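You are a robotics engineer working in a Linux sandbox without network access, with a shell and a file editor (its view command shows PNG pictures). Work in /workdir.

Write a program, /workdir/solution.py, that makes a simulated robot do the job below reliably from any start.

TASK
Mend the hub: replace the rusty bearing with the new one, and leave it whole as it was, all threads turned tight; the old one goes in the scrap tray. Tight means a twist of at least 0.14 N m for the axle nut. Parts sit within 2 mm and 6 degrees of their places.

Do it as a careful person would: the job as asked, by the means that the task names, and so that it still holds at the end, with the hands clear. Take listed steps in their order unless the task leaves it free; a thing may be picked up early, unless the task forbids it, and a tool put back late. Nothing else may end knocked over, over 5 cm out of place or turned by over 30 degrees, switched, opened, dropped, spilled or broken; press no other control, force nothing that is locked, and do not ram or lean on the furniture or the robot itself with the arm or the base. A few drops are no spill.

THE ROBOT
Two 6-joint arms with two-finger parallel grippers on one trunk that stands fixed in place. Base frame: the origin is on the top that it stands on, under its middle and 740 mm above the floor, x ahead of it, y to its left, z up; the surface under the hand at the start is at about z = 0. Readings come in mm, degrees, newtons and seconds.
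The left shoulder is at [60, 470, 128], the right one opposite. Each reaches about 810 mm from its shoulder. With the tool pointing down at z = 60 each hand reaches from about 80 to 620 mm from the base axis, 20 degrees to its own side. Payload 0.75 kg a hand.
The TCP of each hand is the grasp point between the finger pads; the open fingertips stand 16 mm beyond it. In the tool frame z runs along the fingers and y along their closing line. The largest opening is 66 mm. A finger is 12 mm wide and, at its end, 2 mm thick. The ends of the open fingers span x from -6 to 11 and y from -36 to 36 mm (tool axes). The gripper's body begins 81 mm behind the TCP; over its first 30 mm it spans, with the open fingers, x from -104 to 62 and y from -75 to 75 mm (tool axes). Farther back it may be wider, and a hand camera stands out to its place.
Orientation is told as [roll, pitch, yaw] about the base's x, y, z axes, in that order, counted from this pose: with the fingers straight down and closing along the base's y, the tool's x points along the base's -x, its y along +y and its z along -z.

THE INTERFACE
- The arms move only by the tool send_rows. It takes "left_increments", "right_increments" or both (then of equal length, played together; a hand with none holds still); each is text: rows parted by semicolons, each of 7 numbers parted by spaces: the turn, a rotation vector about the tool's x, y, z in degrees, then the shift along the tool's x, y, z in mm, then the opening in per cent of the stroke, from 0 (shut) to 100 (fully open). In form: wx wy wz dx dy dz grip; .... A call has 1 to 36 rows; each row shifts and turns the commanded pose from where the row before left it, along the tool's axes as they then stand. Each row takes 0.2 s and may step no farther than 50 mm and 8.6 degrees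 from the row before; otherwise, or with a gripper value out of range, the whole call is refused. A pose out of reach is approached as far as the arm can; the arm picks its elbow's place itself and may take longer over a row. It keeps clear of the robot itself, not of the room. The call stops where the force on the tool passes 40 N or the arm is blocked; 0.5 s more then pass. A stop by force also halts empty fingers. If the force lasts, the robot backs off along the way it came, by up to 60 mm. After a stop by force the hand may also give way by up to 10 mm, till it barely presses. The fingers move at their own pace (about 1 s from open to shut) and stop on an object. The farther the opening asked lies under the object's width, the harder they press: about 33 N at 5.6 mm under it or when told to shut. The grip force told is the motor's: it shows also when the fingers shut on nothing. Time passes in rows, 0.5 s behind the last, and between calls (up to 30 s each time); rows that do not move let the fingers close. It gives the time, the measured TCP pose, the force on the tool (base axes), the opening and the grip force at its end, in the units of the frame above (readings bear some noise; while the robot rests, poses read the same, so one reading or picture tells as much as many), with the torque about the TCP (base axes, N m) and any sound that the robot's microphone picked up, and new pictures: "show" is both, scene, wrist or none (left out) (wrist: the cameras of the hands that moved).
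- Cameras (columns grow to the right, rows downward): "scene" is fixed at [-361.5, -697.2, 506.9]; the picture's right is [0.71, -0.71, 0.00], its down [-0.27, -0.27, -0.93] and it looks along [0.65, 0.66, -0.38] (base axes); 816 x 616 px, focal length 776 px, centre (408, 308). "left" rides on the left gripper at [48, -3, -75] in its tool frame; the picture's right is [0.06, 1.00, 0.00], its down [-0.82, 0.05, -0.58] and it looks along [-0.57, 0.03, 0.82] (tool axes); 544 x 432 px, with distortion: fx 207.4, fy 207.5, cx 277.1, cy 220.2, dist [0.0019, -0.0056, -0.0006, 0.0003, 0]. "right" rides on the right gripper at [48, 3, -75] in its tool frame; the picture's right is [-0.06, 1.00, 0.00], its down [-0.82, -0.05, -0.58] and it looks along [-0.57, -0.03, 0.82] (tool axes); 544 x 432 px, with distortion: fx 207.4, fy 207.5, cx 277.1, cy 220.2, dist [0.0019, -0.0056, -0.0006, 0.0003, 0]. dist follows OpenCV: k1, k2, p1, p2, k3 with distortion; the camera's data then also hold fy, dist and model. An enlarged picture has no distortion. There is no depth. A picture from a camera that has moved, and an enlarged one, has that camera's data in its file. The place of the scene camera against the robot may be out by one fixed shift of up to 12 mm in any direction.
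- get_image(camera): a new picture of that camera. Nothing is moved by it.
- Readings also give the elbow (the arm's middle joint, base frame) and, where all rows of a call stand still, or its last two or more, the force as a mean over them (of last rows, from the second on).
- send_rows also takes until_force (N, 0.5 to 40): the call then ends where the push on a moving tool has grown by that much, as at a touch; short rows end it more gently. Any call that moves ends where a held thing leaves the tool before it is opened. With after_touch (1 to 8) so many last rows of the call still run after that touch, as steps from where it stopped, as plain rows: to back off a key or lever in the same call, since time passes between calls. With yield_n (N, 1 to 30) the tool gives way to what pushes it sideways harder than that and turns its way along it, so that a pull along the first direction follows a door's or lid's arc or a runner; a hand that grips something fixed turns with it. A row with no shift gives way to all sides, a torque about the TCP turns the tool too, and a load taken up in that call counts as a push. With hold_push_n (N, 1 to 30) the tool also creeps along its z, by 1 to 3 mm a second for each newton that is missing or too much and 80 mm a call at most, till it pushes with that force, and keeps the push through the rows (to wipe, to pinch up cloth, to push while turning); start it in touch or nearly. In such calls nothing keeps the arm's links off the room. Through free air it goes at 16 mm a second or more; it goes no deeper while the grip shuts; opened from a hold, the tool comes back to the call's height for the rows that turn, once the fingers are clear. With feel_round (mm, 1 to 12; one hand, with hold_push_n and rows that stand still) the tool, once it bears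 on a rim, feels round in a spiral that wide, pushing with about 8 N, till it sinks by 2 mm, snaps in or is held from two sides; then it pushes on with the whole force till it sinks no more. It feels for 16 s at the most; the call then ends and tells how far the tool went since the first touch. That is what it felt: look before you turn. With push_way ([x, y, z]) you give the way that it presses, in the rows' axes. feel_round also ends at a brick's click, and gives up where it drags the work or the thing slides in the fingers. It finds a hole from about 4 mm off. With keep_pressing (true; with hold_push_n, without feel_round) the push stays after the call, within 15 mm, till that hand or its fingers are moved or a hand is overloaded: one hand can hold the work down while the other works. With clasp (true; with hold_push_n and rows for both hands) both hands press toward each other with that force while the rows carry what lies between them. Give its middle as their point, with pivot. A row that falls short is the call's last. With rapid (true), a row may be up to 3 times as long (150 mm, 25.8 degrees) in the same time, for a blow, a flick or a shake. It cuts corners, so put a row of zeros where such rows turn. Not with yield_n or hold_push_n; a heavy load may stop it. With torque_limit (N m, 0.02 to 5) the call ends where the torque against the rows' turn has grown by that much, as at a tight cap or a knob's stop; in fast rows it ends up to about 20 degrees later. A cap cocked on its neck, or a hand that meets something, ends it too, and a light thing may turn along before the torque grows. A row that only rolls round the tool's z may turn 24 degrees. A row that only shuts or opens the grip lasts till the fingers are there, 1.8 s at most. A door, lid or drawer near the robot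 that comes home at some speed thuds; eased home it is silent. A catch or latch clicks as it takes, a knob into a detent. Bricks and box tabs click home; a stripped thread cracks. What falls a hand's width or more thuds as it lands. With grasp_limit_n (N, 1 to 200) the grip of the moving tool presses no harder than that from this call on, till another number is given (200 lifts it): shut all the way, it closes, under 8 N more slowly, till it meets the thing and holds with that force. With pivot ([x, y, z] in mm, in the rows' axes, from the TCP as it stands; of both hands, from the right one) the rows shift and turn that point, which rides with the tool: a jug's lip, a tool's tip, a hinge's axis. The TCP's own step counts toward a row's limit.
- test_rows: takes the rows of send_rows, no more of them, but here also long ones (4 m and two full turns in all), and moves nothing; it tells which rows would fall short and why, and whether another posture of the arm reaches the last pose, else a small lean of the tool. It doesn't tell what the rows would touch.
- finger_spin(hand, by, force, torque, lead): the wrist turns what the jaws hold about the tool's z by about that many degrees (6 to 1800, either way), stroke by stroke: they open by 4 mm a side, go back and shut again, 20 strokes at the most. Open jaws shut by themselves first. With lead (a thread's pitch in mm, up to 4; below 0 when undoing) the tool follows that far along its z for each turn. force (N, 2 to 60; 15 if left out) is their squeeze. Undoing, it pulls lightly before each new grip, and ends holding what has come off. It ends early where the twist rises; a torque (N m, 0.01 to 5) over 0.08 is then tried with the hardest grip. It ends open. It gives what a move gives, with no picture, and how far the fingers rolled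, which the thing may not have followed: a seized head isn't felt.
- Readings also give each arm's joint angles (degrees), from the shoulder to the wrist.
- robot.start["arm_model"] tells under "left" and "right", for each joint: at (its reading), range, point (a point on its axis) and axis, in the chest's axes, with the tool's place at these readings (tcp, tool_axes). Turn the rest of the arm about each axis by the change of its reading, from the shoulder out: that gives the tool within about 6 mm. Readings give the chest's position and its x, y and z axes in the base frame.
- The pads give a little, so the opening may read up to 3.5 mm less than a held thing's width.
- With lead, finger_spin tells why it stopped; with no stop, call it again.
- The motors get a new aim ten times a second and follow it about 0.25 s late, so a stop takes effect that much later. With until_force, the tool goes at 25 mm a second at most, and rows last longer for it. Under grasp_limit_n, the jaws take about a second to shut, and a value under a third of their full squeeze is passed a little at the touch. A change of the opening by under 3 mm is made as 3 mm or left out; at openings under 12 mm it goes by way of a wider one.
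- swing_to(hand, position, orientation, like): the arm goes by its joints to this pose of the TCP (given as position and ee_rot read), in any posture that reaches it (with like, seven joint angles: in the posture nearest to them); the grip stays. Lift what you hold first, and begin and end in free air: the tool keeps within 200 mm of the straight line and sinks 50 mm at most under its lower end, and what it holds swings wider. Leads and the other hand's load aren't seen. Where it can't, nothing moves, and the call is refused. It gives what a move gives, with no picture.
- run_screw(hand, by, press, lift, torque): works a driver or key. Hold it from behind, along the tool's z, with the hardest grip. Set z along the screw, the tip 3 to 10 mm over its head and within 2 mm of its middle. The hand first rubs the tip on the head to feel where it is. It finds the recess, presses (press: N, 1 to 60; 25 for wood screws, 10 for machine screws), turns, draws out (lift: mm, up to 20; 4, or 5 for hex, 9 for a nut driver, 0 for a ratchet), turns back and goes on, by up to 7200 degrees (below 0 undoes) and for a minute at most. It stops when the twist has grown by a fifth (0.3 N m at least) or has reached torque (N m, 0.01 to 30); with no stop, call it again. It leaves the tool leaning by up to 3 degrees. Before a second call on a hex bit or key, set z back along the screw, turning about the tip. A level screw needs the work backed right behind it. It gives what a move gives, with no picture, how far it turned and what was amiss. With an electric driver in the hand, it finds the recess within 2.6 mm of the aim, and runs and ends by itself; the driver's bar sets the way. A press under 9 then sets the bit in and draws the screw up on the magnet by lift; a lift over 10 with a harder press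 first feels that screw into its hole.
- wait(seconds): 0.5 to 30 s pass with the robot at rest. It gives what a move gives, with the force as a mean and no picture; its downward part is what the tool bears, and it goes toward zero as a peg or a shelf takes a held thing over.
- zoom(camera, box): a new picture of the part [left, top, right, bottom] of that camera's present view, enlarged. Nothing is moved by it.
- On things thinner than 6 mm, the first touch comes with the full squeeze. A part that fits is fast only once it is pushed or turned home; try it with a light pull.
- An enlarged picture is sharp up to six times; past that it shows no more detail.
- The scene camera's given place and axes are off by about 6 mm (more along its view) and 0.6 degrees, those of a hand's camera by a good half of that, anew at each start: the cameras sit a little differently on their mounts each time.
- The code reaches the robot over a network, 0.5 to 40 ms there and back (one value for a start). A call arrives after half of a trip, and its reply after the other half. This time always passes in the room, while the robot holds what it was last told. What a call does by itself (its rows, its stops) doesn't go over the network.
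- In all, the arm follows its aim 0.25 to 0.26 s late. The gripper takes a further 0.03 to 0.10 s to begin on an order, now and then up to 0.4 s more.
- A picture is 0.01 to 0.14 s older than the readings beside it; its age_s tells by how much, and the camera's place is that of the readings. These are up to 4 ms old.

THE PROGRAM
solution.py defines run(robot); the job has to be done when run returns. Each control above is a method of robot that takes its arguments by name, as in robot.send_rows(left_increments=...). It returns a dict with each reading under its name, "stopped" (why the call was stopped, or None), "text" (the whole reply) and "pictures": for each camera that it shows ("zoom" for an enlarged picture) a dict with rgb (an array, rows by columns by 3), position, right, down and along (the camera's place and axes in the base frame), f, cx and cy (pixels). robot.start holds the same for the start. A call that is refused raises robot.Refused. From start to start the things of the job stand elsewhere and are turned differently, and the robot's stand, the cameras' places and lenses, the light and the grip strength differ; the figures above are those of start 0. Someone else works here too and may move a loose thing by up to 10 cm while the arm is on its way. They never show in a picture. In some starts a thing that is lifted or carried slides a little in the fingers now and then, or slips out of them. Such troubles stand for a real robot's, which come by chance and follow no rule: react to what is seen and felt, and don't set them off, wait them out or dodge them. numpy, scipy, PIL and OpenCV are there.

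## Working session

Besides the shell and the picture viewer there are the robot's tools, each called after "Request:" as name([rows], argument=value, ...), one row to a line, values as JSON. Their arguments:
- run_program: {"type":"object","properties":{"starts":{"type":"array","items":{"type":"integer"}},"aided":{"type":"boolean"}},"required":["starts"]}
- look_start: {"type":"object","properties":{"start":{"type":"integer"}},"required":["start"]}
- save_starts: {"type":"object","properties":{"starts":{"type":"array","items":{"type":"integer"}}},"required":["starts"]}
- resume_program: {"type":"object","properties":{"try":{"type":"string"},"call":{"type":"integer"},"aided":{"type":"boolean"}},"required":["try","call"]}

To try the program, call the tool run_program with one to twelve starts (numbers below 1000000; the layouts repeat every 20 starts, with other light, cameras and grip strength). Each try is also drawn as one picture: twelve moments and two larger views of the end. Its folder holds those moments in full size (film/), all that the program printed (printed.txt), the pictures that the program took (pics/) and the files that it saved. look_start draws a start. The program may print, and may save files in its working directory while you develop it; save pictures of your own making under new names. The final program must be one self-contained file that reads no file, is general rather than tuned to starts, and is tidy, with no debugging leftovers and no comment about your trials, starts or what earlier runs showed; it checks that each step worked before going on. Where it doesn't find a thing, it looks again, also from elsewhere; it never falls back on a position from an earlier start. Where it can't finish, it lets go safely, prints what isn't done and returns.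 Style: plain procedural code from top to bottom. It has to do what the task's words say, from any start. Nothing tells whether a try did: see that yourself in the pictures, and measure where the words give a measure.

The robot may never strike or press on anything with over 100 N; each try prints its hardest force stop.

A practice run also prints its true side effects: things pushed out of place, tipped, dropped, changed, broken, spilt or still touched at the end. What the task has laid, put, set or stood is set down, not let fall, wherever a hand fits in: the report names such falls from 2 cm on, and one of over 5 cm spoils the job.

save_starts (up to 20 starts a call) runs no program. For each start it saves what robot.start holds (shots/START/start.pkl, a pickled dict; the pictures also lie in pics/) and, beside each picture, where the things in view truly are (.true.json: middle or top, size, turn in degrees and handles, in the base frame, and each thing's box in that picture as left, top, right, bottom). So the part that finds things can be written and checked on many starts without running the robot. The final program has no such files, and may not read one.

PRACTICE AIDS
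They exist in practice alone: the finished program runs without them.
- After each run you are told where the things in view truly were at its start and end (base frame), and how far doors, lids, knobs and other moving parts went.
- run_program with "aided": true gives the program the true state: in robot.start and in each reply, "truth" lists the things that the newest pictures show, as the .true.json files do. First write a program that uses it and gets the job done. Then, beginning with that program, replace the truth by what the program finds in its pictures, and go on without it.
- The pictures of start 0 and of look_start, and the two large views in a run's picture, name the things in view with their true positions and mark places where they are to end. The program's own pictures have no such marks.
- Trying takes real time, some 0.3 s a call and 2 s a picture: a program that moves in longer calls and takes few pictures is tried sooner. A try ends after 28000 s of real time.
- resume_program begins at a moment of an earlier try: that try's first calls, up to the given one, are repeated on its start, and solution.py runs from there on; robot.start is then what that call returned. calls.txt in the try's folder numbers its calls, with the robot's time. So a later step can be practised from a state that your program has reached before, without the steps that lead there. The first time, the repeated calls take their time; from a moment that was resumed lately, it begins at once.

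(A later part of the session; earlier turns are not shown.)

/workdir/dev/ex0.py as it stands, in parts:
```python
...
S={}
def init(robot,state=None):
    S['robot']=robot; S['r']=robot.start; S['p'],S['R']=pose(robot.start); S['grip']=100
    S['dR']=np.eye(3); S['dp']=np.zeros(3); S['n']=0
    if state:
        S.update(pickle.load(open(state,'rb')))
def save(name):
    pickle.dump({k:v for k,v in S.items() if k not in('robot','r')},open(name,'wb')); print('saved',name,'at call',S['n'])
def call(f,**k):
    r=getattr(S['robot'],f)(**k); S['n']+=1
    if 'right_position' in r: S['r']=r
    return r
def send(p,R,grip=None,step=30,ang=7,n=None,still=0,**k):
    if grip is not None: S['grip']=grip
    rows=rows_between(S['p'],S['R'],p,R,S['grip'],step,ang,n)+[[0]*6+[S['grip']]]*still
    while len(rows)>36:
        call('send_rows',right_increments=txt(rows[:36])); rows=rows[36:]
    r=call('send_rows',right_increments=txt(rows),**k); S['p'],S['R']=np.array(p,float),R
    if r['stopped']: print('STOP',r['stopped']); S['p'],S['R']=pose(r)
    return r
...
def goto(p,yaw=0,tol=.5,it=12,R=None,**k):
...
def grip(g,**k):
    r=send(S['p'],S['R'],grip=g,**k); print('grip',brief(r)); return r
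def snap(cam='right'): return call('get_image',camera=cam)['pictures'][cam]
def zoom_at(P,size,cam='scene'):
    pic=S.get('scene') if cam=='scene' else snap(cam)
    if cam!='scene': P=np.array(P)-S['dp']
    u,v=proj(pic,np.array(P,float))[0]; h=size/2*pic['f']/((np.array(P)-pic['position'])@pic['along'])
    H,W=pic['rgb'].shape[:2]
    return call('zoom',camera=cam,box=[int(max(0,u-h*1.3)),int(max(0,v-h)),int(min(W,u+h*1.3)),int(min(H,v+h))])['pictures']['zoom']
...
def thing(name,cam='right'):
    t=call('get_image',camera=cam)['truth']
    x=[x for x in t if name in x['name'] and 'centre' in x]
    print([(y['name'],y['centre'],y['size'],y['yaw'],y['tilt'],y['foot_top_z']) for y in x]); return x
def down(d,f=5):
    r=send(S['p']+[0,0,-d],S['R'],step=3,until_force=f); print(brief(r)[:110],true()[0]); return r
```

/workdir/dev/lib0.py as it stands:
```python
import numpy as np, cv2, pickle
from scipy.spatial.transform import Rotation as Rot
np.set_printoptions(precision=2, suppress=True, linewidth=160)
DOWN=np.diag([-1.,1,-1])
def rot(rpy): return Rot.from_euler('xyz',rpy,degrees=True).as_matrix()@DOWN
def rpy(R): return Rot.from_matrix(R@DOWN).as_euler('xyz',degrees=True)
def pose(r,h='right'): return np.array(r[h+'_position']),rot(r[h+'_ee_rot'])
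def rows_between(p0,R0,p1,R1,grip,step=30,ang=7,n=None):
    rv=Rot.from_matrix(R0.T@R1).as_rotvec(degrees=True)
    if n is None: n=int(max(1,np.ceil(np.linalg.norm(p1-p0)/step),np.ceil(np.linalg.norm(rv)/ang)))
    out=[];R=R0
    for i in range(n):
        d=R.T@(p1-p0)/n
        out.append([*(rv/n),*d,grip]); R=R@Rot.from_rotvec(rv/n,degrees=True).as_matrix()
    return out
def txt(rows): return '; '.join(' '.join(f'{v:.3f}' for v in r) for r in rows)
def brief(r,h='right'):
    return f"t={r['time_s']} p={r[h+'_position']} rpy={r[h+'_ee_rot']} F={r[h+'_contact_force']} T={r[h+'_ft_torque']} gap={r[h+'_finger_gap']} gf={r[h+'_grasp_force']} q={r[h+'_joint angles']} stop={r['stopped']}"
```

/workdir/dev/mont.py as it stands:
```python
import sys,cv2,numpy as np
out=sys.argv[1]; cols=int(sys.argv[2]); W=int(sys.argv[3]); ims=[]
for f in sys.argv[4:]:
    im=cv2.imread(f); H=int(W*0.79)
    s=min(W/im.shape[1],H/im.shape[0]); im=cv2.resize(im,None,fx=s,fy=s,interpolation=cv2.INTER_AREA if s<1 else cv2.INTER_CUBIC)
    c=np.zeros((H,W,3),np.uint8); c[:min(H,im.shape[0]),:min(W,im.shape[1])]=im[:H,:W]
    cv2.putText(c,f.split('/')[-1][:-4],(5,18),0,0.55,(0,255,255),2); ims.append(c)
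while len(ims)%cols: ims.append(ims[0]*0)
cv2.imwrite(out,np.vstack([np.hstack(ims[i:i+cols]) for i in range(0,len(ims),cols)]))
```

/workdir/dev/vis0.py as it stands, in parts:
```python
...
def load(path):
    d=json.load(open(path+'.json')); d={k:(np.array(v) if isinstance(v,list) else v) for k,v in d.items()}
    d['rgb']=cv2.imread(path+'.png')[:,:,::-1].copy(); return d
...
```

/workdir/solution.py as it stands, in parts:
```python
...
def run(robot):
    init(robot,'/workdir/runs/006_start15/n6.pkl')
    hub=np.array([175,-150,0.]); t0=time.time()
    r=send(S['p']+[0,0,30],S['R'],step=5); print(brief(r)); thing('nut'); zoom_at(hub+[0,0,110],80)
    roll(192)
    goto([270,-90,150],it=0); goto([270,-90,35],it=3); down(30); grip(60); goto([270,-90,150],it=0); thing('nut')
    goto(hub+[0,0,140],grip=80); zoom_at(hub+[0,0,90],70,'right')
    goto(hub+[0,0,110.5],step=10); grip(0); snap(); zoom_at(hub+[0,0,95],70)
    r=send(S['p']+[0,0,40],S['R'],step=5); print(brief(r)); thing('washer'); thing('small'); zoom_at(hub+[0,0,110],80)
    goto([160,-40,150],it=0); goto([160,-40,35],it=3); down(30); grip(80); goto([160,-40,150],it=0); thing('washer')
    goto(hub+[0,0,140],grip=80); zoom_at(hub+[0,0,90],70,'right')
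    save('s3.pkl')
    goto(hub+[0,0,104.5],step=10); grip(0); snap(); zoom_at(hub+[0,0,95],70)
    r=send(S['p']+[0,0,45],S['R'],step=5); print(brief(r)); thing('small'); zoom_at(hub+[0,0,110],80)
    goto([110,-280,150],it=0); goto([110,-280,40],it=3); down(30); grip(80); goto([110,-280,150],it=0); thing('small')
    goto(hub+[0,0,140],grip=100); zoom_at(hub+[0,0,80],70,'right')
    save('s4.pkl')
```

```bash
cd /workdir; cut -c1-150 runs/008_start15/printed.txt | grep -v "^goto" | head -12; cd runs/008_start15/pics;  python3 /workdir/dev/mont.py /workdir/dev/a.png 3 560 $(ls *.png | grep -v ^000 | grep -E "zoom" | tail -n +3)
```

```text
t=129.0 p=[172.8, -158.3, 147.3] rpy=[-0.2, -2.9, -167.9] F=[-0.3, 0.2, -5.9] T=[0.11, 0.04, -0.05] gap=25.9 gf=30.9 q=[68.6, -2.2, 0.0, 108.3, 2.6, 7
[('axle nut', [178.0, -155.0, 140.0], [27.0, 31.0, 13.0], 48.0, 1, [133.0, 147.0])]
Traceback (most recent call last):
  File "solution.py", line 9, in run
    goto([270,-90,150],it=0); goto([270,-90,35],it=3); down(30); grip(60); goto([270,-90,150],it=0); thing('nut')
                              ~~~~^^^^^^^^^^^^^^^^^^^
  File "/workdir/dev/ex0.py", line 30, in goto
    if np.abs(e).max()>15 or np.abs(w).max()>10: raise RuntimeError("blocked "+brief(r))Traceback (most recent call last):
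  File "/workdir/dev/mont.py", line 9, in <module>
    cv2.imwrite(out,np.vstack([np.hstack(ims[i:i+cols]) for i in range(0,len(ims),cols)]))
                    ~~~~~~~~~^^^^^^^^^^^^^^^^^^^^^^^^^^^^^^^^^^^^^^^^^^^^^^^^^^^^^^^^^^^^
ValueError: need at least one array to concatenate
```

View /workdir/dev/a.png

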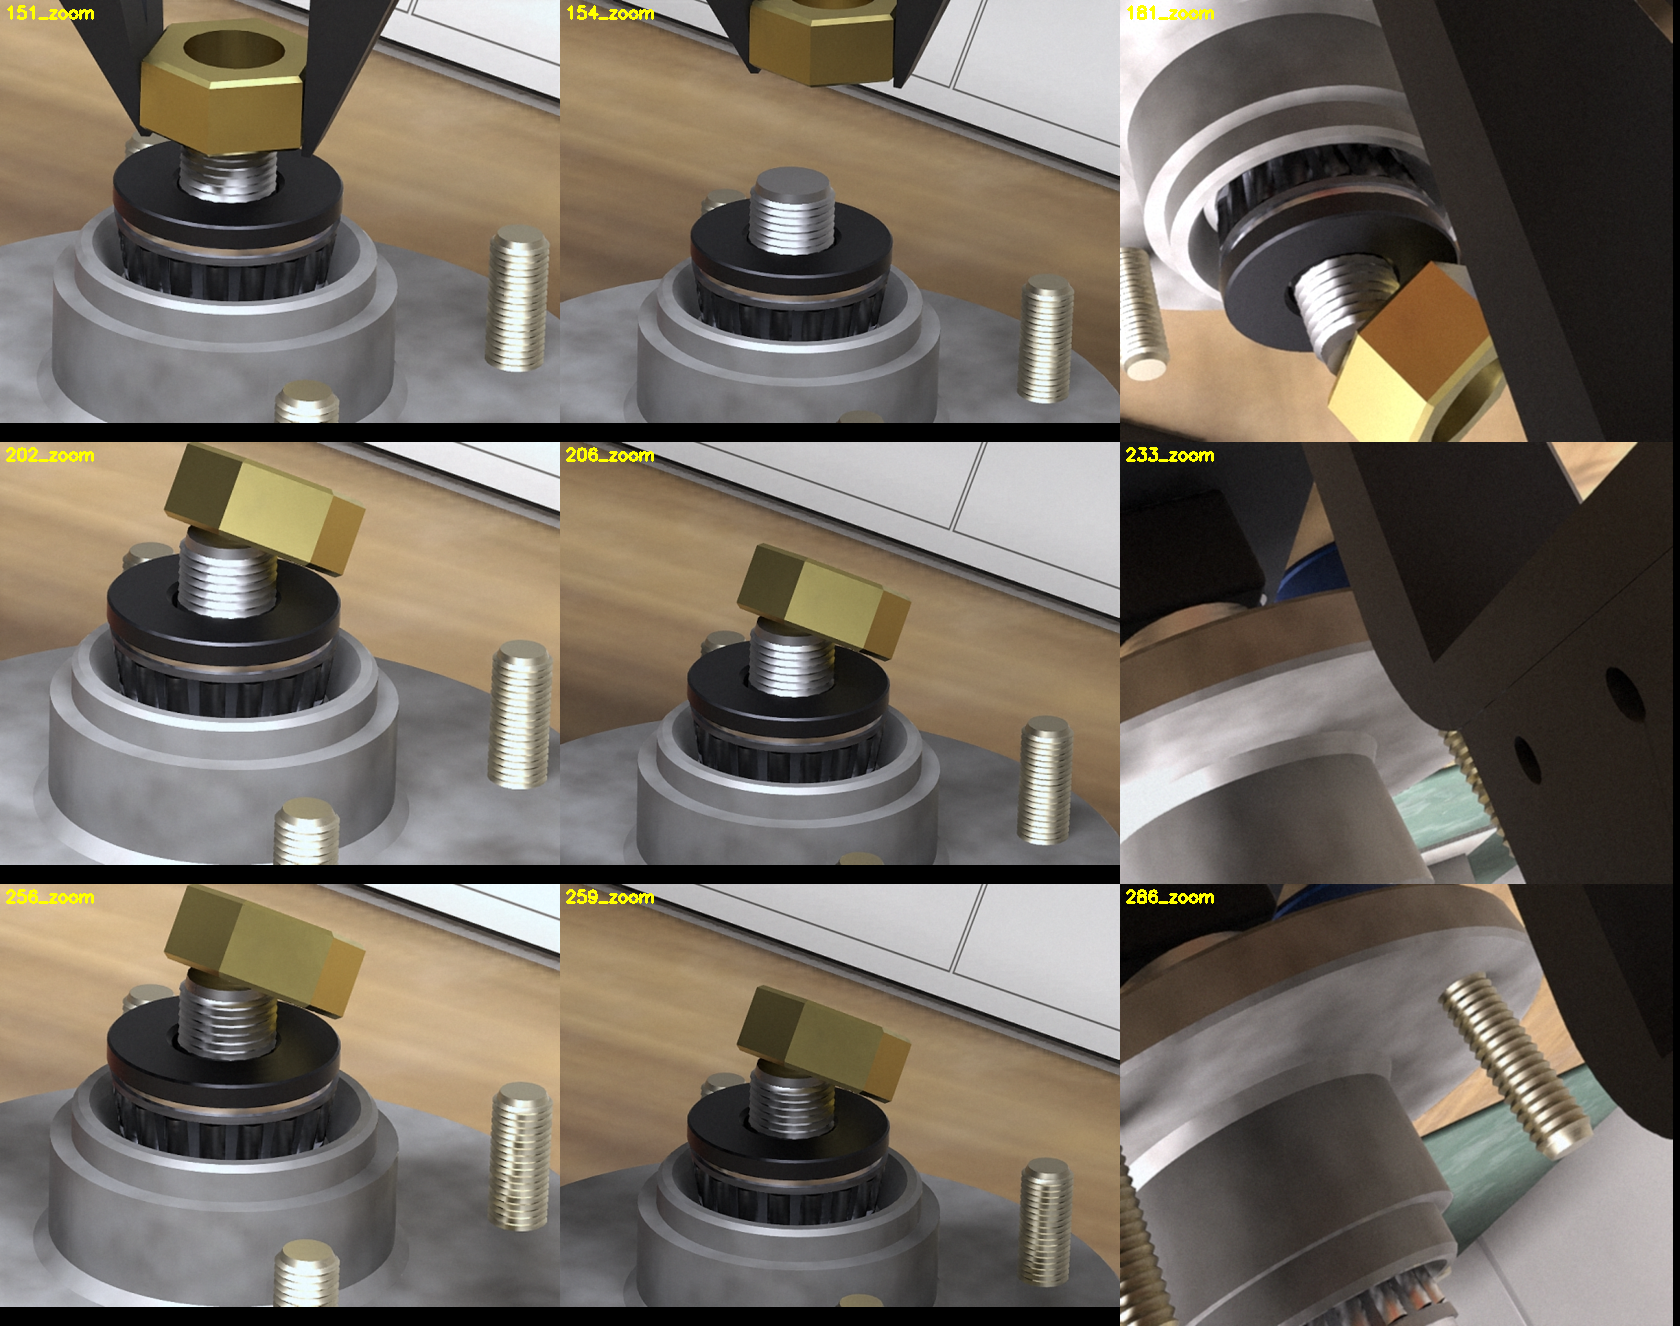

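```bash
cd /workdir; sed -i "s/    hub=np.array(\[175,-150,0.\]); t0=time.time()/    hub=np.array([175,-150,0.]); S['R']=pose(S['r'])[1]/; s/roll(192)/roll(192); S['R']=pose(S['r'])[1]/" solution.py
```

```text
(no output)
```

Request:
resume_program(try="runs/006_start15", call=127, aided=true)

```text
start 15: the program ran to its end; ended at 209 s after 100 calls; force stops 0; side effects: none; picture: runs/009_start15/film.png
truly, at the start (base frame, mm): new bearing middle [225.0, -296.0, 8.0], turned -104.0 degrees; trailer hub middle [175.0, -150.0, 67.0], turned -90.0 degrees; dust cap middle [175.0, -150.0, 100.0], turned -90.0 degrees; scrap tray top [205.0, 80.0, 4.0], turned -90.0 degrees; fuse holder middle [270.0, 595.0, 10.0], turned -90.0 degrees; pushrod middle [280.0, -690.0, 42.0], turned -90.0 degrees; leaflet middle [543.0, -41.0, 133.0], turned -99.0 degrees
truly, at the end (base frame, mm): new bearing middle [225.0, -296.0, 8.0], turned -104.0 degrees; trailer hub middle [175.0, -151.0, 67.0], turned -86.0 degrees; small bearing middle [111.0, -281.0, 8.0], turned -93.0 degrees; thrust washer middle [157.0, -40.0, 2.0], turned -90.0 degrees; axle nut middle [266.0, -91.0, 7.0], turned -144.0 degrees; dust cap middle [259.0, -233.0, 19.0], turned -89.0 degrees; rusty bearing middle [175.0, -150.0, 50.0], turned -90.0 degrees; scrap tray top [205.0, 80.0, 4.0], turned -90.0 degrees; scrap tray middle [205.0, 80.0, 14.0], turned -90.0 degrees; fuse holder middle [270.0, 595.0, 10.0], turned -90.0 degrees; leaflet middle [543.0, -41.0, 133.0], turned -99.0 degrees
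 2.0, 73.4, 68.9] stop=None
[('thrust washer', [174.0, -154.0, 127.0], [38.0, 38.0, 4.0], -90.0, 2, [124.0, 129.0])]
[('small bearing', [175.0, -150.0, 87.0], [38.0, 38.0, 15.0], -90.0, 0, [79.0, 94.0])]
goto  [160.6  -43.4  149.61] [-0.12 -0.24 -0.06] cmd-meas [-0.6   3.4   0.39]
goto 2 [160.4  -39.7   35.21] [ 0.08 -0.04  0.04] cmd-meas [-3.21 -2.22 -4.48]
STOP stopped in row 8 (right hand): the force on the tool changed by as much as was asked; the commanded pose now lies on the row's line, as far along as the tool got
t=164.0 p=[157.6, -43.8, 17.3] rpy=[1.3, 1.8, -0.2] F=[-1.0, 0.5, 0.5] T=[-0.02, -0.1, -0.02] gap=36.6 gf=30.1 [160.6  -39.6   18.01]
grip t=165.1 p=[156.9, -40.1, 18.4] rpy=[2.2, 1.7, 0.2] F=[-0.5, 2.7, -1.8] T=[-0.23, 0.05, 0.19] gap=51.4 gf=0.1 q=[76.3, 24.7, 0.0, 97.0, 2.6, 56.5, 74.7] stop=None
goto  [157.1  -41.3  140.41] [-0.83  0.47  0.33] cmd-meas [2.9  1.3  9.59]
[('thrust washer', [157.0, -40.0, 2.0], [38.0, 38.0, 4.0], -90.0, 0, [0.0, 4.0])]
goto 11 [ 175.   -150.4   138.91] [-0.32 -0.04 -0.06] cmd-meas [ 1.58  0.86 -0.97]
saved s3.pkl at call 187
goto 9 [ 174.9  -149.9   104.11] [-0.13  0.07  0.14] cmd-meas [0.08 2.92 0.92]
grip t=186.2 p=[171.4, -153.6, 103.7] rpy=[1.2, 2.0, 0.0] F=[-1.7, -2.9, 0.4] T=[0.03, -0.13, -0.07] gap=36.6 gf=30.7 q=[69.2, 0.3, 0.0, 114.2, 2.6, 65.1, 68.0] stop=None
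t=188.6 p=[170.3, -153.5, 142.5] rpy=[0.6, 2.6, 0.3] F=[0.6, 1.0, -6.1] T=[0.1, 0.06, 0.07] gap=36.3 gf=31.1 q=[69.2, -1.9, 0.0, 109.0, 2.8, 73.4, 68.1] stop=None
[('small bearing', [175.0, -151.0, 123.0], [38.0, 38.0, 15.0], -93.0, 1, [116.0, 131.0])]
goto  [ 111.2  -278.1   149.61] [0.77 0.17 0.13] cmd-meas [-1.2  -1.9   0.39]
goto 2 [ 108.6  -281.5    38.71] [-0.43  0.27  0.43] cmd-meas [ 0.99 -0.59 -0.43]
STOP stopped in row 7 (right hand): the force on the tool changed by as much as was asked; the commanded pose now lies on the row's line, as far along as the tool got
t=195.9 p=[106.8, -285.3, 25.8] rpy=[1.0, 1.8, 0.0] F=[0.1, 0.7, -3.3] T=[0.15, -0.06, -0.01] gap=35.9 gf=31.1 [ 109.8  -281.1    26.51]
grip t=196.9 p=[106.7, -285.7, 25.8] rpy=[0.9, 1.8, 0.0] F=[0.3, 2.1, -3.0] T=[0.1, -0.09, 0.01] gap=52.9 gf=0.0 q=[73.7, -16.4, 0.0, 150.1, 2.8, 46.1, 71.7] stop=None
goto  [ 108.4  -281.9   146.01] [-0.84  0.37  0.53] cmd-meas [1.6  1.9  3.99]
[('small bearing', [111.0, -281.0, 8.0], [38.0, 38.0, 15.0], -93.0, 0, [0.0, 15.0])]
goto 11 [ 175.1  -150.2   140.51] [ 0.17 -0.03  0.24] cmd-meas [-0.36 -0.54  0.31]
saved s4.pkl at call 227
```

```bash
cd /workdir/runs/009_start15/pics;  python3 /workdir/dev/mont.py /workdir/dev/a.png 3 560 $(ls *.png | grep -v ^000 | grep -E "zoom" | tail -n 7); ls *zoom.png | tr '\n' ' '
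```

```text
152_zoom.png 155_zoom.png 183_zoom.png 188_zoom.png 192_zoom.png 218_zoom.png 231_zoom.png 235_zoom.png 261_zoom.png 
```

View /workdir/dev/a.png

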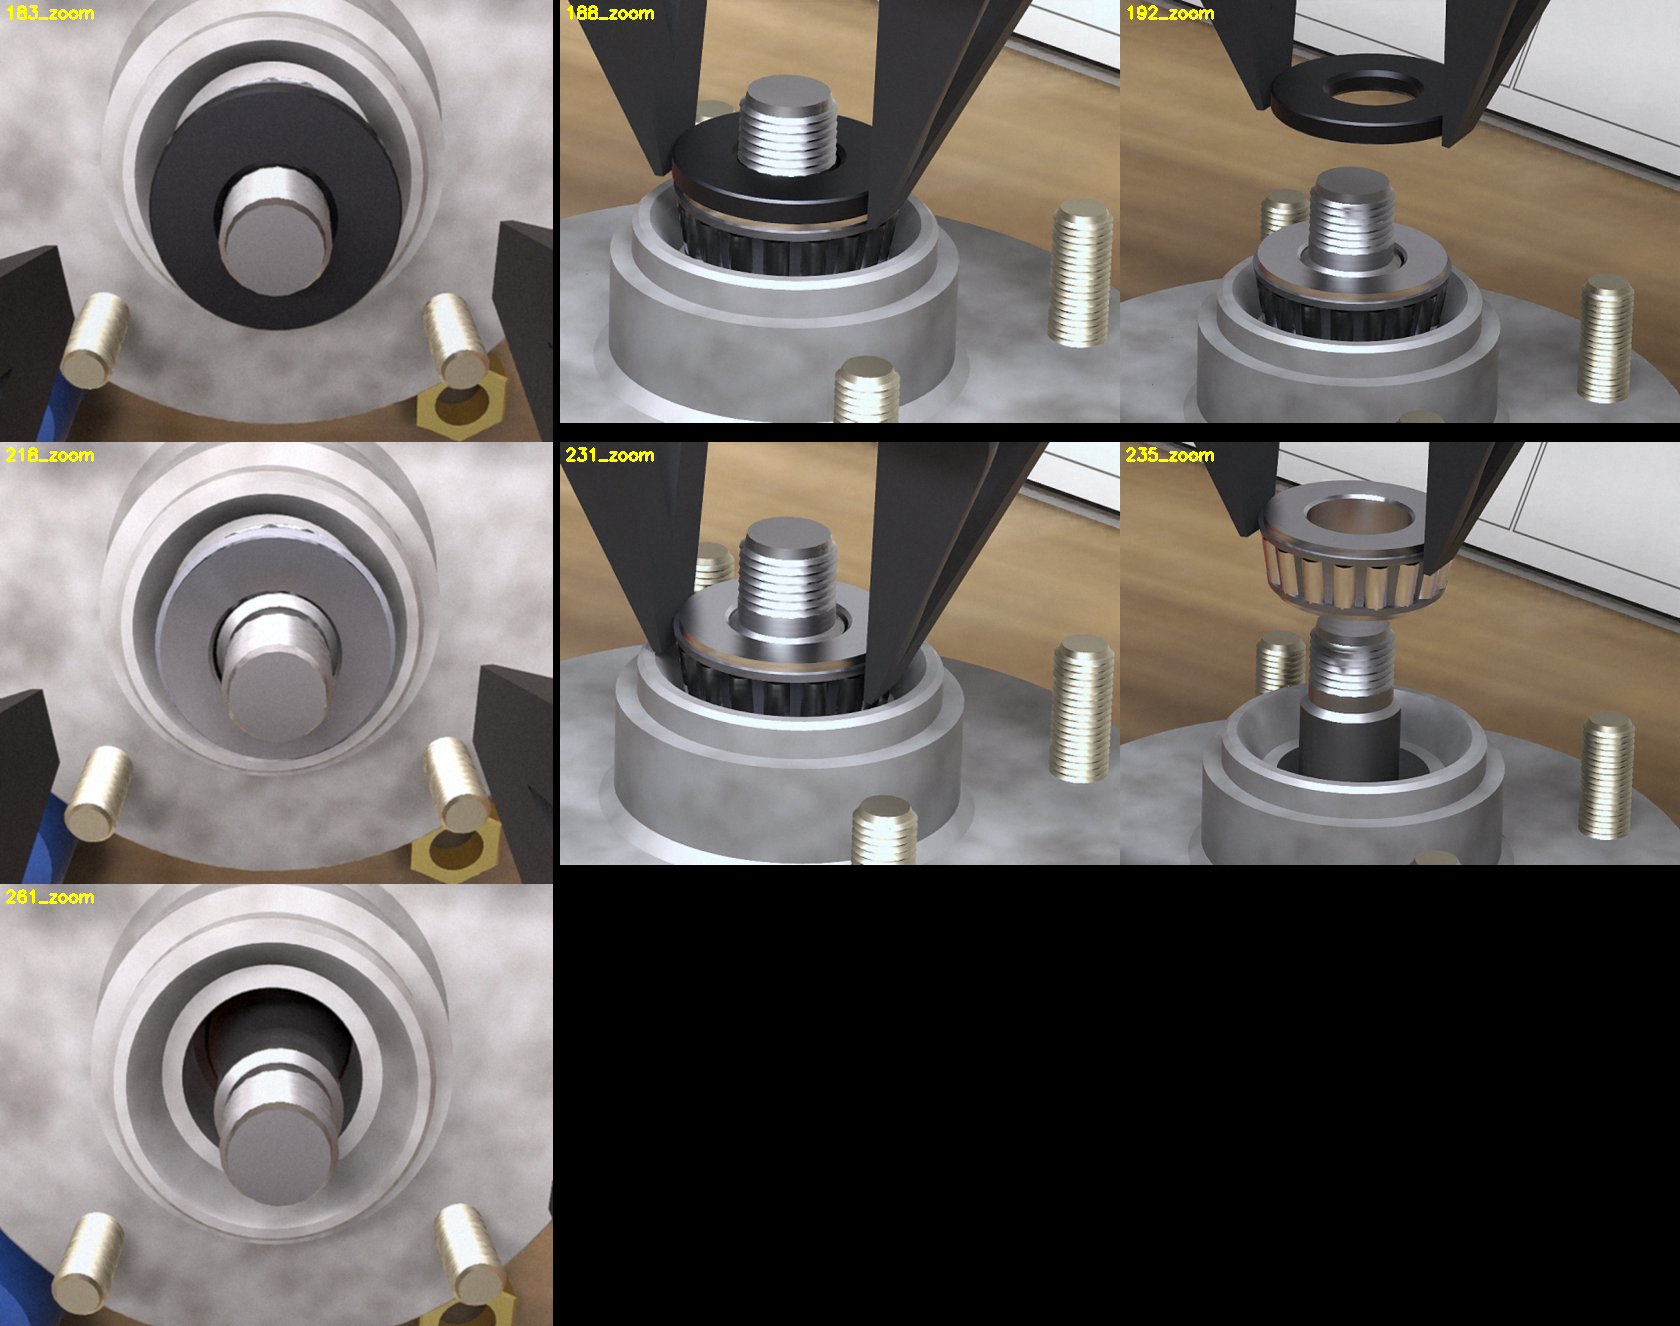

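```bash
cd /workdir; cat > solution.py <<'E'
import sys,time
sys.path.insert(0,'/workdir/dev')
from ex0 import *
def run(robot):
    init(robot,'/workdir/runs/009_start15/s4.pkl')
    hub=np.array([175,-150,0.])
    goto(hub+[0,-1,83],step=10); snap(); grip(0); snap(); zoom_at(hub+[0,0,75],90)
    for k in range(5):
        r=send(S['p']+[0,0,17],S['R'],step=4); print(brief(r)[:130]); thing('hub')
    zoom_at(hub+[0,0,90],150)
    goto([30,-200,160],it=0); goto([30,-200,50],it=3); down(30); thing('hub'); grip(100); goto([30,-200,150],it=0); thing('hub')
    goto(hub+[0,0,170]); snap(); zoom_at(hub+[0,0,55],130)
    goto(hub+[0,0,120]); zoom_at(hub+[0,0,55],150,'right'); thing('rusty')
    save('s5.pkl')
    goto(hub+[0,0,59],step=10); snap(); grip(0); snap(); zoom_at(hub+[0,0,55],80)
    for k in range(5):
        r=send(S['p']+[0,0,17],S['R'],step=4); print(brief(r)[:130]); thing('rusty')
    zoom_at(hub+[0,0,75],130)
    save('s6.pkl')
E
```

```text
(no output)
```

Request:
resume_program(try="runs/009_start15", call=227, aided=true)

```text
start 15: the program ran to its end; ended at 275 s after 87 calls; force stops 1, the hardest at 50 N; side effects: none; picture: runs/010_start15/film.png
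truly, at the start (base frame, mm): new bearing middle [225.0, -296.0, 8.0], turned -104.0 degrees; trailer hub middle [175.0, -150.0, 67.0], turned -90.0 degrees; dust cap middle [175.0, -150.0, 100.0], turned -90.0 degrees; scrap tray top [205.0, 80.0, 4.0], turned -90.0 degrees; fuse holder middle [270.0, 595.0, 10.0], turned -90.0 degrees; pushrod middle [280.0, -690.0, 42.0], turned -90.0 degrees; leaflet middle [543.0, -41.0, 133.0], turned -99.0 degrees
truly, at the end (base frame, mm): new bearing middle [225.0, -296.0, 8.0], turned -104.0 degrees; trailer hub middle [27.0, -197.0, 20.0], turned -86.0 degrees; small bearing middle [76.0, -295.0, 8.0], turned -92.0 degrees; thrust washer middle [157.0, -40.0, 2.0], turned -90.0 degrees; axle nut middle [266.0, -91.0, 7.0], turned -144.0 degrees; dust cap middle [259.0, -233.0, 19.0], turned -89.0 degrees; rusty bearing middle [175.0, -150.0, 50.0], turned -92.0 degrees; scrap tray top [205.0, 80.0, 4.0], turned -90.0 degrees; scrap tray middle [205.0, 80.0, 14.0], turned -90.0 degrees; fuse holder middle [270.0, 595.0, 10.0], turned -90.0 degrees; leaflet middle [543.0, -41.0, 133.0], turned -99.0 degrees
, as far along as the tool got
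t=238.2 p=[26.6, -202.6, 37.3] rpy=[2.3, 1.9, -0.2] F=[-0.4, 0.7, 0.0] T=[-0.19, 0.01, -0.01] gap=57.0 gf=30.8 [  29.6  -198.4    38.01]
[('trailer hub', [27.0, -197.0, 21.0], [132.0, 132.0, 40.0], -86.0, 2, [-2.0, 43.0])]
grip t=239.2 p=[26.5, -202.2, 37.5] rpy=[2.5, 1.9, -0.2] F=[1.1, 1.2, 0.0] T=[-0.07, -0.06, 0.07] gap=65.9 gf=0.1 q=[95.9, -5.1, 0.0, 135.7, 2.3, 46.7, 94.6] stop=None
goto  [  28.6  -202.6   143.41] [-0.63  0.07  0.34] cmd-meas [1.4  2.6  6.59]
[('trailer hub', [27.0, -197.0, 20.0], [132.0, 132.0, 40.0], -86.0, 0, [0.0, 40.0])]
goto 2 [ 174.5  -149.6   169.51] [-0.13  0.37  0.23] cmd-meas [5.29 0.64 2.54]
goto 11 [ 175.   -150.5   119.61] [-0.33  0.17  0.13] cmd-meas [ 1.42 -0.96  2.17]
[('rusty bearing', [175.0, -150.0, 50.0], [45.0, 45.0, 15.0], -90.0, 0, [42.0, 57.0])]
saved s5.pkl at call 286
goto 11 [ 175.5  -150.4    59.01] [-0.12  0.06 -0.16] cmd-meas [2.84 2.62 4.41]
grip t=266.6 p=[172.3, -153.7, 58.7] rpy=[1.3, 1.9, -0.4] F=[-0.3, 0.0, -0.2] T=[-0.15, 0.11, -0.02] gap=43.7 gf=30.6 q=[69.2, 4.5, 0.0, 118.7, 2.7, 56.3, 68.0] stop=None
t=268.3 p=[171.5, -153.8, 62.1] rpy=[0.5, 2.2, -0.2] F=[2.6, 10.4, -26.0] T=[0.37, -0.12, 0.09] gap=43.3 gf=30.4 q=[69.2, 4.5, 0.0
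[('rusty bearing', [175.0, -150.0, 51.0], [45.0, 45.0, 15.0], -91.0, 1, [43.0, 59.0])]
STOP stopped in row 5 (right hand): the held thing left the tool; the commanded pose is now the measured one
t=270.1 p=[169.8, -153.4, 87.1] rpy=[1.0, 1.9, 0.1] F=[0.2, -0.7, -0.8] T=[-0.19, 0.11, -0.02] gap=19.2 gf=30.7 q=[69.6, 1.7, 0.0,
[('rusty bearing', [175.0, -150.0, 50.0], [45.0, 45.0, 15.0], -92.0, 0, [42.0, 57.0])]
t=271.7 p=[169.8, -153.2, 87.3] rpy=[0.5, 2.1, 0.1] F=[0.4, 3.6, -36.7] T=[0.7, -0.06, 0.0] gap=19.6 gf=30.6 q=[69.6, 2.0, 0.0, 11
[('rusty bearing', [175.0, -150.0, 50.0], [45.0, 45.0, 15.0], -92.0, 0, [42.0, 57.0])]
STOP stopped in row 4 (right hand): the force on the tool passed its limit at 50 N (the readings are from after the stop); the commanded pose is now the measured one
t=272.9 p=[169.4, -153.2, 89.2] rpy=[0.2, 2.3, 0.1] F=[-0.2, -1.7, 0.1] T=[0.32, -0.02, -0.01] gap=18.9 gf=31.1 q=[69.6, 2.1, 0.0,
[('rusty bearing', [175.0, -150.0, 50.0], [45.0, 45.0, 15.0], -92.0, 0, [42.0, 57.0])]
t=274.5 p=[169.4, -153.0, 89.4] rpy=[-0.3, 2.5, 0.0] F=[0.9, 1.6, -33.8] T=[1.06, -0.1, 0.02] gap=18.9 gf=31.1 q=[69.6, 2.4, 0.0, 
[('rusty bearing', [175.0, -150.0, 50.0], [45.0, 45.0, 15.0], -92.0, 0, [42.0, 57.0])]
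saved s6.pkl at call 314
```

```bash
cd /workdir/runs/010_start15; head -14 printed.txt | cut -c1-130; cd pics; ls *.png | tail -n 28| tr '\n' ' '; python3 /workdir/dev/mont.py /workdir/dev/a.png 3 600 $(ls *.png | grep -v ^000 | grep -E "zoom" | tail -n 6); grep -l "small bearing" *.true.json | tail -30 | while read f; do python3 -c "
import json,sys
print('$f'[:3],[x['centre'] for x in json.load(open('$f'))['things'] if x['name']=='small bearing'],end='; ')"; done
```

```text
goto 11 [ 175.7  -149.2    85.01] [ 0.48 -0.14  0.04] cmd-meas [ 0.64 -3.98  8.73]
grip t=222.7 p=[172.7, -153.6, 84.2] rpy=[1.7, 1.8, -0.3] F=[-0.8, 3.6, 2.5] T=[-0.22, -0.1, 0.12] gap=57.0 gf=30.5 q=[69.0, 1.7, 
t=224.3 p=[171.6, -155.3, 89.8] rpy=[0.5, 2.4, -0.5] F=[1.8, 6.1, -11.9] T=[0.33, -0.16, 0.1] gap=57.0 gf=31.1 q=[69.0, 1.7, 0.0, 
[('trailer hub', [174.0, -153.0, 73.0], [132.0, 132.0, 40.0], -87.0, 1, [51.0, 95.0])]
t=225.9 p=[170.7, -157.1, 104.6] rpy=[-0.1, 2.7, -0.5] F=[0.5, 4.8, -13.3] T=[0.25, 0.01, 0.05] gap=57.0 gf=30.9 q=[69.0, 0.4, 0.0
[('trailer hub', [173.0, -155.0, 88.0], [132.0, 132.0, 40.0], -87.0, 2, [65.0, 111.0])]
t=227.5 p=[170.0, -158.2, 121.4] rpy=[-0.5, 2.8, -0.5] F=[-0.3, 1.6, -12.0] T=[0.14, 0.11, 0.03] gap=57.0 gf=31.0 q=[69.0, -0.7, 0
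[('trailer hub', [173.0, -156.0, 104.0], [132.0, 132.0, 40.0], -87.0, 2, [81.0, 128.0])]
t=229.1 p=[170.2, -158.0, 137.8] rpy=[-0.5, 2.8, -0.4] F=[0.0, 2.1, -11.5] T=[0.16, 0.08, 0.03] gap=57.0 gf=31.4 q=[69.0, -1.7, 0.
[('trailer hub', [173.0, -156.0, 121.0], [132.0, 132.0, 40.0], -87.0, 2, [97.0, 144.0])]
t=230.7 p=[170.5, -157.2, 154.6] rpy=[-0.6, 2.9, -0.5] F=[0.5, 1.3, -11.1] T=[0.12, 0.11, 0.04] gap=57.0 gf=31.0 q=[69.0, -2.4, 0.
[('trailer hub', [174.0, -155.0, 138.0], [132.0, 132.0, 40.0], -87.0, 2, [114.0, 161.0])]
goto  [  31.3  -198.    144.81] [-1.12  0.06  0.04] cmd-meas [-1.3  -2.   15.19]
goto 2 [  29.8  -201.4    49.31] [-0.13  0.07  0.24] cmd-meas [-2.85  0.99 15.45]
262_zoom.png 277_right.png 279_right.png 280_zoom.png 282_right.png 284_right.png 286_right.png 288_right.png 291_right.png 292_zoom.png 299_right.png 302_right.png 307_right.png 308_zoom.png 322_right.png 323_zoom.png 324_right.png 339_right.png 341_right.png 342_zoom.png 344_right.png 347_right.png 349_right.png 351_right.png 353_right.png 354_zoom.png grep: *.true.json: No such file or directory
```

View /workdir/dev/a.png

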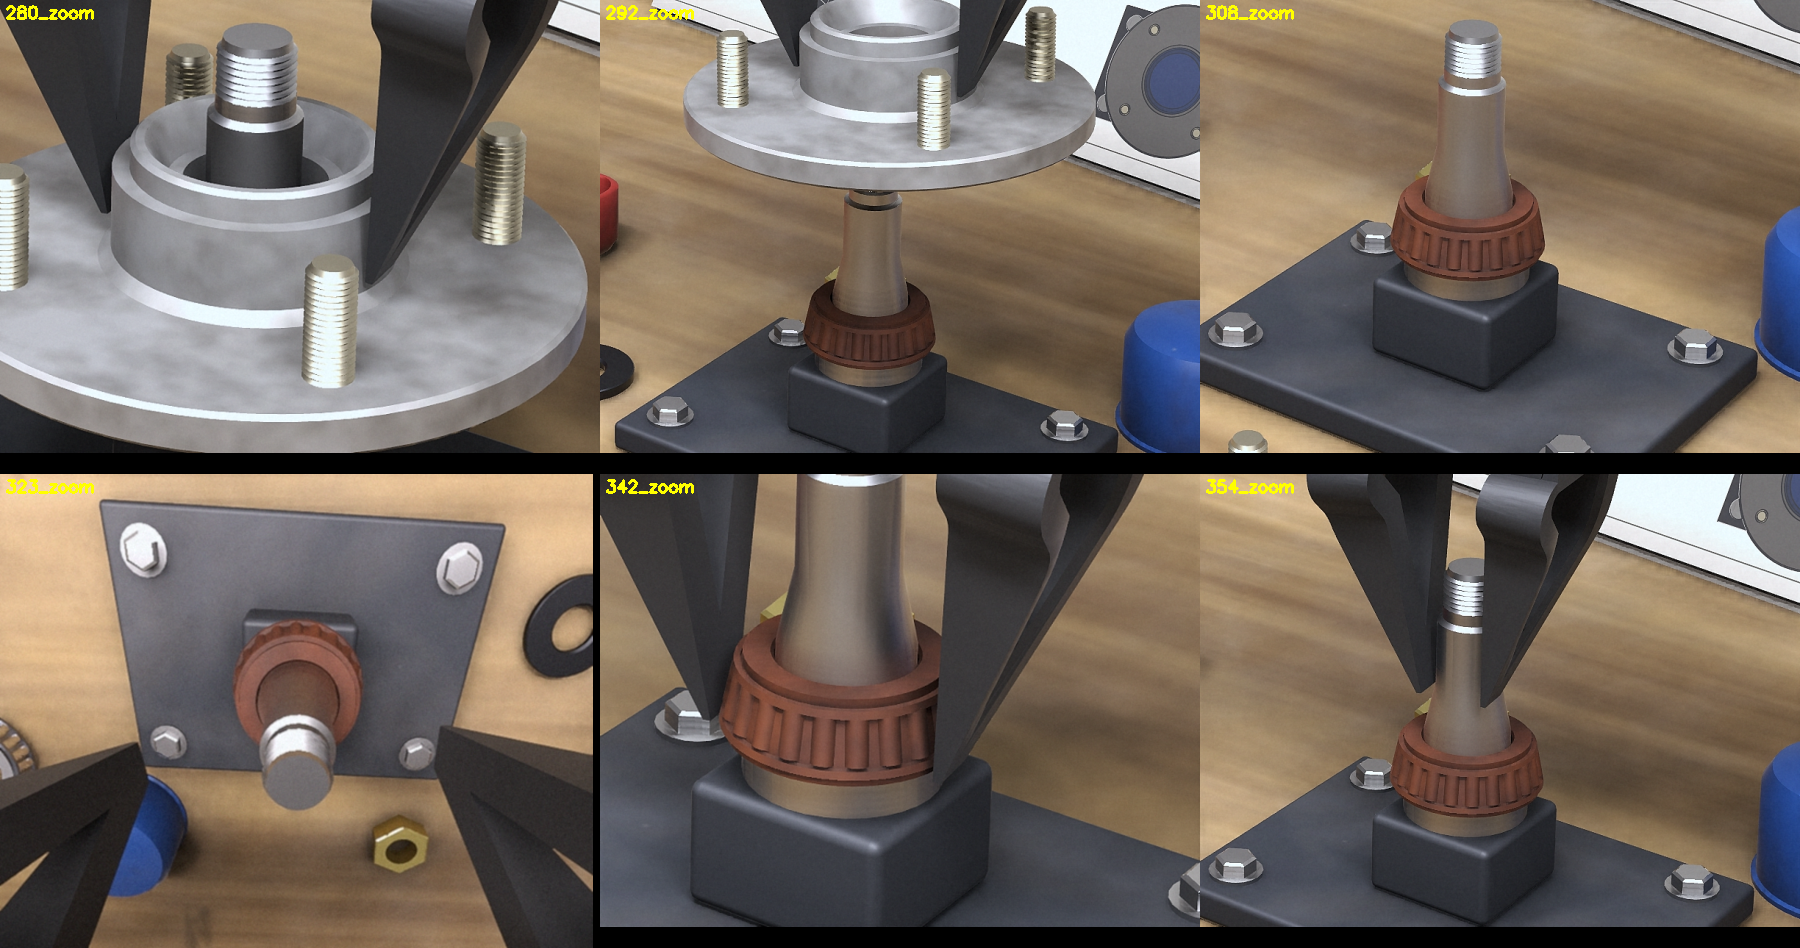

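```bash
cd /workdir; cat > dev/kin0.py <<'E'
import numpy as np
from scipy.spatial.transform import Rotation as Rot
J6=[0,1,3,4,5,6]
def fk(m,q,chest=np.array([0,0,128.])):
    R=np.eye(3); t=np.zeros(3); ax=[]; pt=[]
    for j,a in zip(J6,q):
        w=np.array(m['axis'][j]); w=w/np.linalg.norm(w); p=np.array(m['point'][j])
        ax.append(R@w); pt.append(R@p+t)
        Rj=Rot.from_rotvec(w*(a-m['at'][j]),degrees=True).as_matrix()
        t=t+R@(p-Rj@p); R=R@Rj
    tcp=R@np.array(m['tcp'])+t; u,_,v=np.linalg.svd(np.array(m['tool_axes']).T)
    J=np.array([np.r_[np.cross(a,tcp-p)*np.pi/180,a] for a,p in zip(ax,pt)]).T
    return tcp+chest,R@u@v,J
def ik(m,p,R,q):
    q=np.array(q,float)
    for i in range(6):
        a,B,J=fk(m,q); q=q+np.linalg.solve(J,np.r_[p-a,Rot.from_matrix(R@B.T).as_rotvec(degrees=True)])
    return q
E
cat > solution.py <<'E'
import sys,time
sys.path.insert(0,'/workdir/dev')
from ex0 import *
from kin0 import *
def run(robot):
    init(robot); m=robot.start['arm_model']['right']; log=[]
    def qs():
        r=S['r']; q0=np.array(r['right_joint angles'])[J6]
        return q0,ik(m,*pose(r),q0),ik(m,S['p'],S['R'],q0)
    def rec(tag):
        q0,qm,qc=qs(); log.append((tag,S['r']['time_s'],q0,qm,qc,S['r']['right_contact_force'],S['r']['right_ft_torque'],S['r']['right_position']))
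    def toq(q,**k):
        p,R,_=fk(m,q); return send(p,R,**k)
    rec('start')
    send(np.array([175,-150,190.]),rot([0,0,70])); rec('arrive')
    for i in range(3): call('wait',seconds=2); rec('wait')
    qb=qs()[2]; sg=np.array([1,1,-1,1,1,1])
    for a in list(np.arange(.25,2.1,.25))+list(np.arange(1.75,-2.1,-.25))+list(np.arange(-1.75,2.1,.25)):
        toq(qb+a*sg); rec('ramp')
    for i in range(2): call('wait',seconds=2); rec('wait')
    for a in (-2,2,-2,2):
        toq(qb+a*sg); rec('step')
        for i in range(2): call('wait',seconds=.5); rec('wait')
    for rep in (1,-1):
        toq(qb+rep*3*sg)
        rows=[];p,R=S['p'],S['R']
        for a in (-1.2,1.0,-.85,.7,-.6,.5,-.4,.3,-.2,0):
            p1,R1,_=fk(m,qb+rep*a*sg); rows+=rows_between(p,R,p1,R1,100,n=1)+[[0]*6+[100]]; p,R=p1,R1
        call('send_rows',right_increments=txt(rows)); S['p'],S['R']=p,R; rec('dither')
    for z in (170,190,170):
        for i in range(10):
            send(S['p']+[0,0,2 if z==190 else -2],S['R']); rec('vert')
    pickle.dump(log,open('log.pkl','wb'))
E
```

```text
(no output)
```

Request:
run_program(starts=[15,35,0,3], aided=true)

```text
start 15: the program ran to its end; ended at 91 s after 92 calls; force stops 0; side effects: none; picture: runs/011_start15/film.png
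truly, at the start (base frame, mm): new bearing middle [225.0, -296.0, 8.0], turned -104.0 degrees; trailer hub middle [175.0, -150.0, 67.0], turned -90.0 degrees; dust cap middle [175.0, -150.0, 100.0], turned -90.0 degrees; scrap tray top [205.0, 80.0, 4.0], turned -90.0 degrees; fuse holder middle [270.0, 595.0, 10.0], turned -90.0 degrees; pushrod middle [280.0, -690.0, 42.0], turned -90.0 degrees; leaflet middle [543.0, -41.0, 133.0], turned -99.0 degrees
truly, at the end (base frame, mm): new bearing middle [225.0, -296.0, 8.0], turned -104.0 degrees; trailer hub middle [175.0, -150.0, 67.0], turned -90.0 degrees; dust cap middle [175.0, -150.0, 100.0], turned -90.0 degrees; scrap tray top [205.0, 80.0, 4.0], turned -90.0 degrees; scrap tray middle [205.0, 80.0, 14.0], turned -90.0 degrees; fuse holder middle [270.0, 595.0, 10.0], turned -90.0 degrees; leaflet middle [543.0, -41.0, 133.0], turned -99.0 degrees

start 35: the program ran to its end; ended at 89 s after 92 calls; force stops 0; side effects: none; picture: runs/011_start35/film.png
truly, at the start (base frame, mm): new bearing middle [225.0, -296.0, 8.0], turned -104.0 degrees; trailer hub middle [175.0, -150.0, 67.0], turned -90.0 degrees; dust cap middle [175.0, -150.0, 100.0], turned -90.0 degrees; scrap tray top [205.0, 80.0, 4.0], turned -90.0 degrees; fuse holder middle [270.0, 595.0, 10.0], turned -90.0 degrees; pushrod middle [280.0, -690.0, 42.0], turned -90.0 degrees; pushrod middle [280.0, -730.0, 42.0], turned -90.0 degrees; rocker arm middle [166.0, -720.0, 8.0], turned -90.0 degrees; pushrod middle [280.0, -770.0, 42.0], turned -90.0 degrees; pushrod holder middle [280.0, -790.0, 16.0], turned -90.0 degrees; pushrod middle [280.0, -810.0, 42.0], turned -90.0 degrees
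truly, at the end (base frame, mm): new bearing middle [225.0, -296.0, 8.0], turned -104.0 degrees; trailer hub middle [175.0, -150.0, 67.0], turned -90.0 degrees; dust cap middle [175.0, -150.0, 100.0], turned -90.0 degrees; scrap tray top [205.0, 80.0, 4.0], turned -90.0 degrees; scrap tray middle [205.0, 80.0, 14.0], turned -90.0 degrees; fuse holder middle [270.0, 595.0, 10.0], turned -90.0 degrees; leaflet middle [543.0, -41.0, 133.0], turned -99.0 degrees

start 0: the program ran to its end; ended at 88 s after 92 calls; force stops 0; side effects: none; picture: runs/011_start0/film.png
truly, at the start (base frame, mm): new bearing middle [134.0, -224.0, 8.0], turned 44.0 degrees; trailer hub middle [175.0, -100.0, 67.0], turned -90.0 degrees; dust cap middle [175.0, -100.0, 100.0], turned -90.0 degrees; scrap tray top [205.0, 130.0, 4.0], turned -90.0 degrees; scrap tray middle [205.0, 130.0, 14.0], turned -90.0 degrees; leaflet middle [533.0, -214.0, 133.0], turned -90.0 degrees; pushrod middle [280.0, -640.0, 42.0], turned -90.0 degrees; pushrod middle [280.0, -680.0, 42.0], turned -90.0 degrees; pushrod middle [280.0, -720.0, 42.0], turned -90.0 degrees; rocker arm middle [166.0, -670.0, 8.0], turned -90.0 degrees; pushrod middle [280.0, -760.0, 42.0], turned -90.0 degrees; pushrod holder middle [280.0, -740.0, 16.0], turned -90.0 degrees
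truly, at the end (base frame, mm): new bearing middle [134.0, -224.0, 8.0], turned 44.0 degrees; trailer hub middle [175.0, -100.0, 67.0], turned -90.0 degrees; dust cap middle [175.0, -100.0, 100.0], turned -90.0 degrees; scrap tray top [205.0, 130.0, 4.0], turned -90.0 degrees; scrap tray middle [205.0, 130.0, 14.0], turned -90.0 degrees; leaflet middle [533.0, -214.0, 133.0], turned -90.0 degrees

start 3: the program ran to its end; ended at 89 s after 92 calls; force stops 0; side effects: none; picture: runs/011_start3/film.png
truly, at the start (base frame, mm): new bearing middle [62.0, -310.0, 8.0], turned 178.0 degrees; trailer hub middle [175.0, -200.0, 67.0], turned -90.0 degrees; dust cap middle [175.0, -200.0, 100.0], turned -90.0 degrees; scrap tray top [205.0, 30.0, 4.0], turned -90.0 degrees; fuse holder middle [270.0, 545.0, 10.0], turned -90.0 degrees; pushrod middle [280.0, -740.0, 42.0], turned -90.0 degrees; leaflet middle [510.0, -119.0, 133.0], turned -89.0 degrees; leaflet middle [624.0, 780.0, 133.0], turned -90.0 degrees; pushrod middle [280.0, -780.0, 42.0], turned -90.0 degrees
truly, at the end (base frame, mm): new bearing middle [62.0, -310.0, 8.0], turned 178.0 degrees; trailer hub middle [175.0, -200.0, 67.0], turned -90.0 degrees; dust cap middle [175.0, -200.0, 100.0], turned -90.0 degrees; scrap tray top [205.0, 30.0, 4.0], turned -90.0 degrees; scrap tray middle [205.0, 30.0, 14.0], turned -90.0 degrees; fuse holder middle [270.0, 545.0, 10.0], turned -90.0 degrees; leaflet middle [510.0, -119.0, 133.0], turned -89.0 degrees; leaflet middle [624.0, 780.0, 133.0], turned -90.0 degrees
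```

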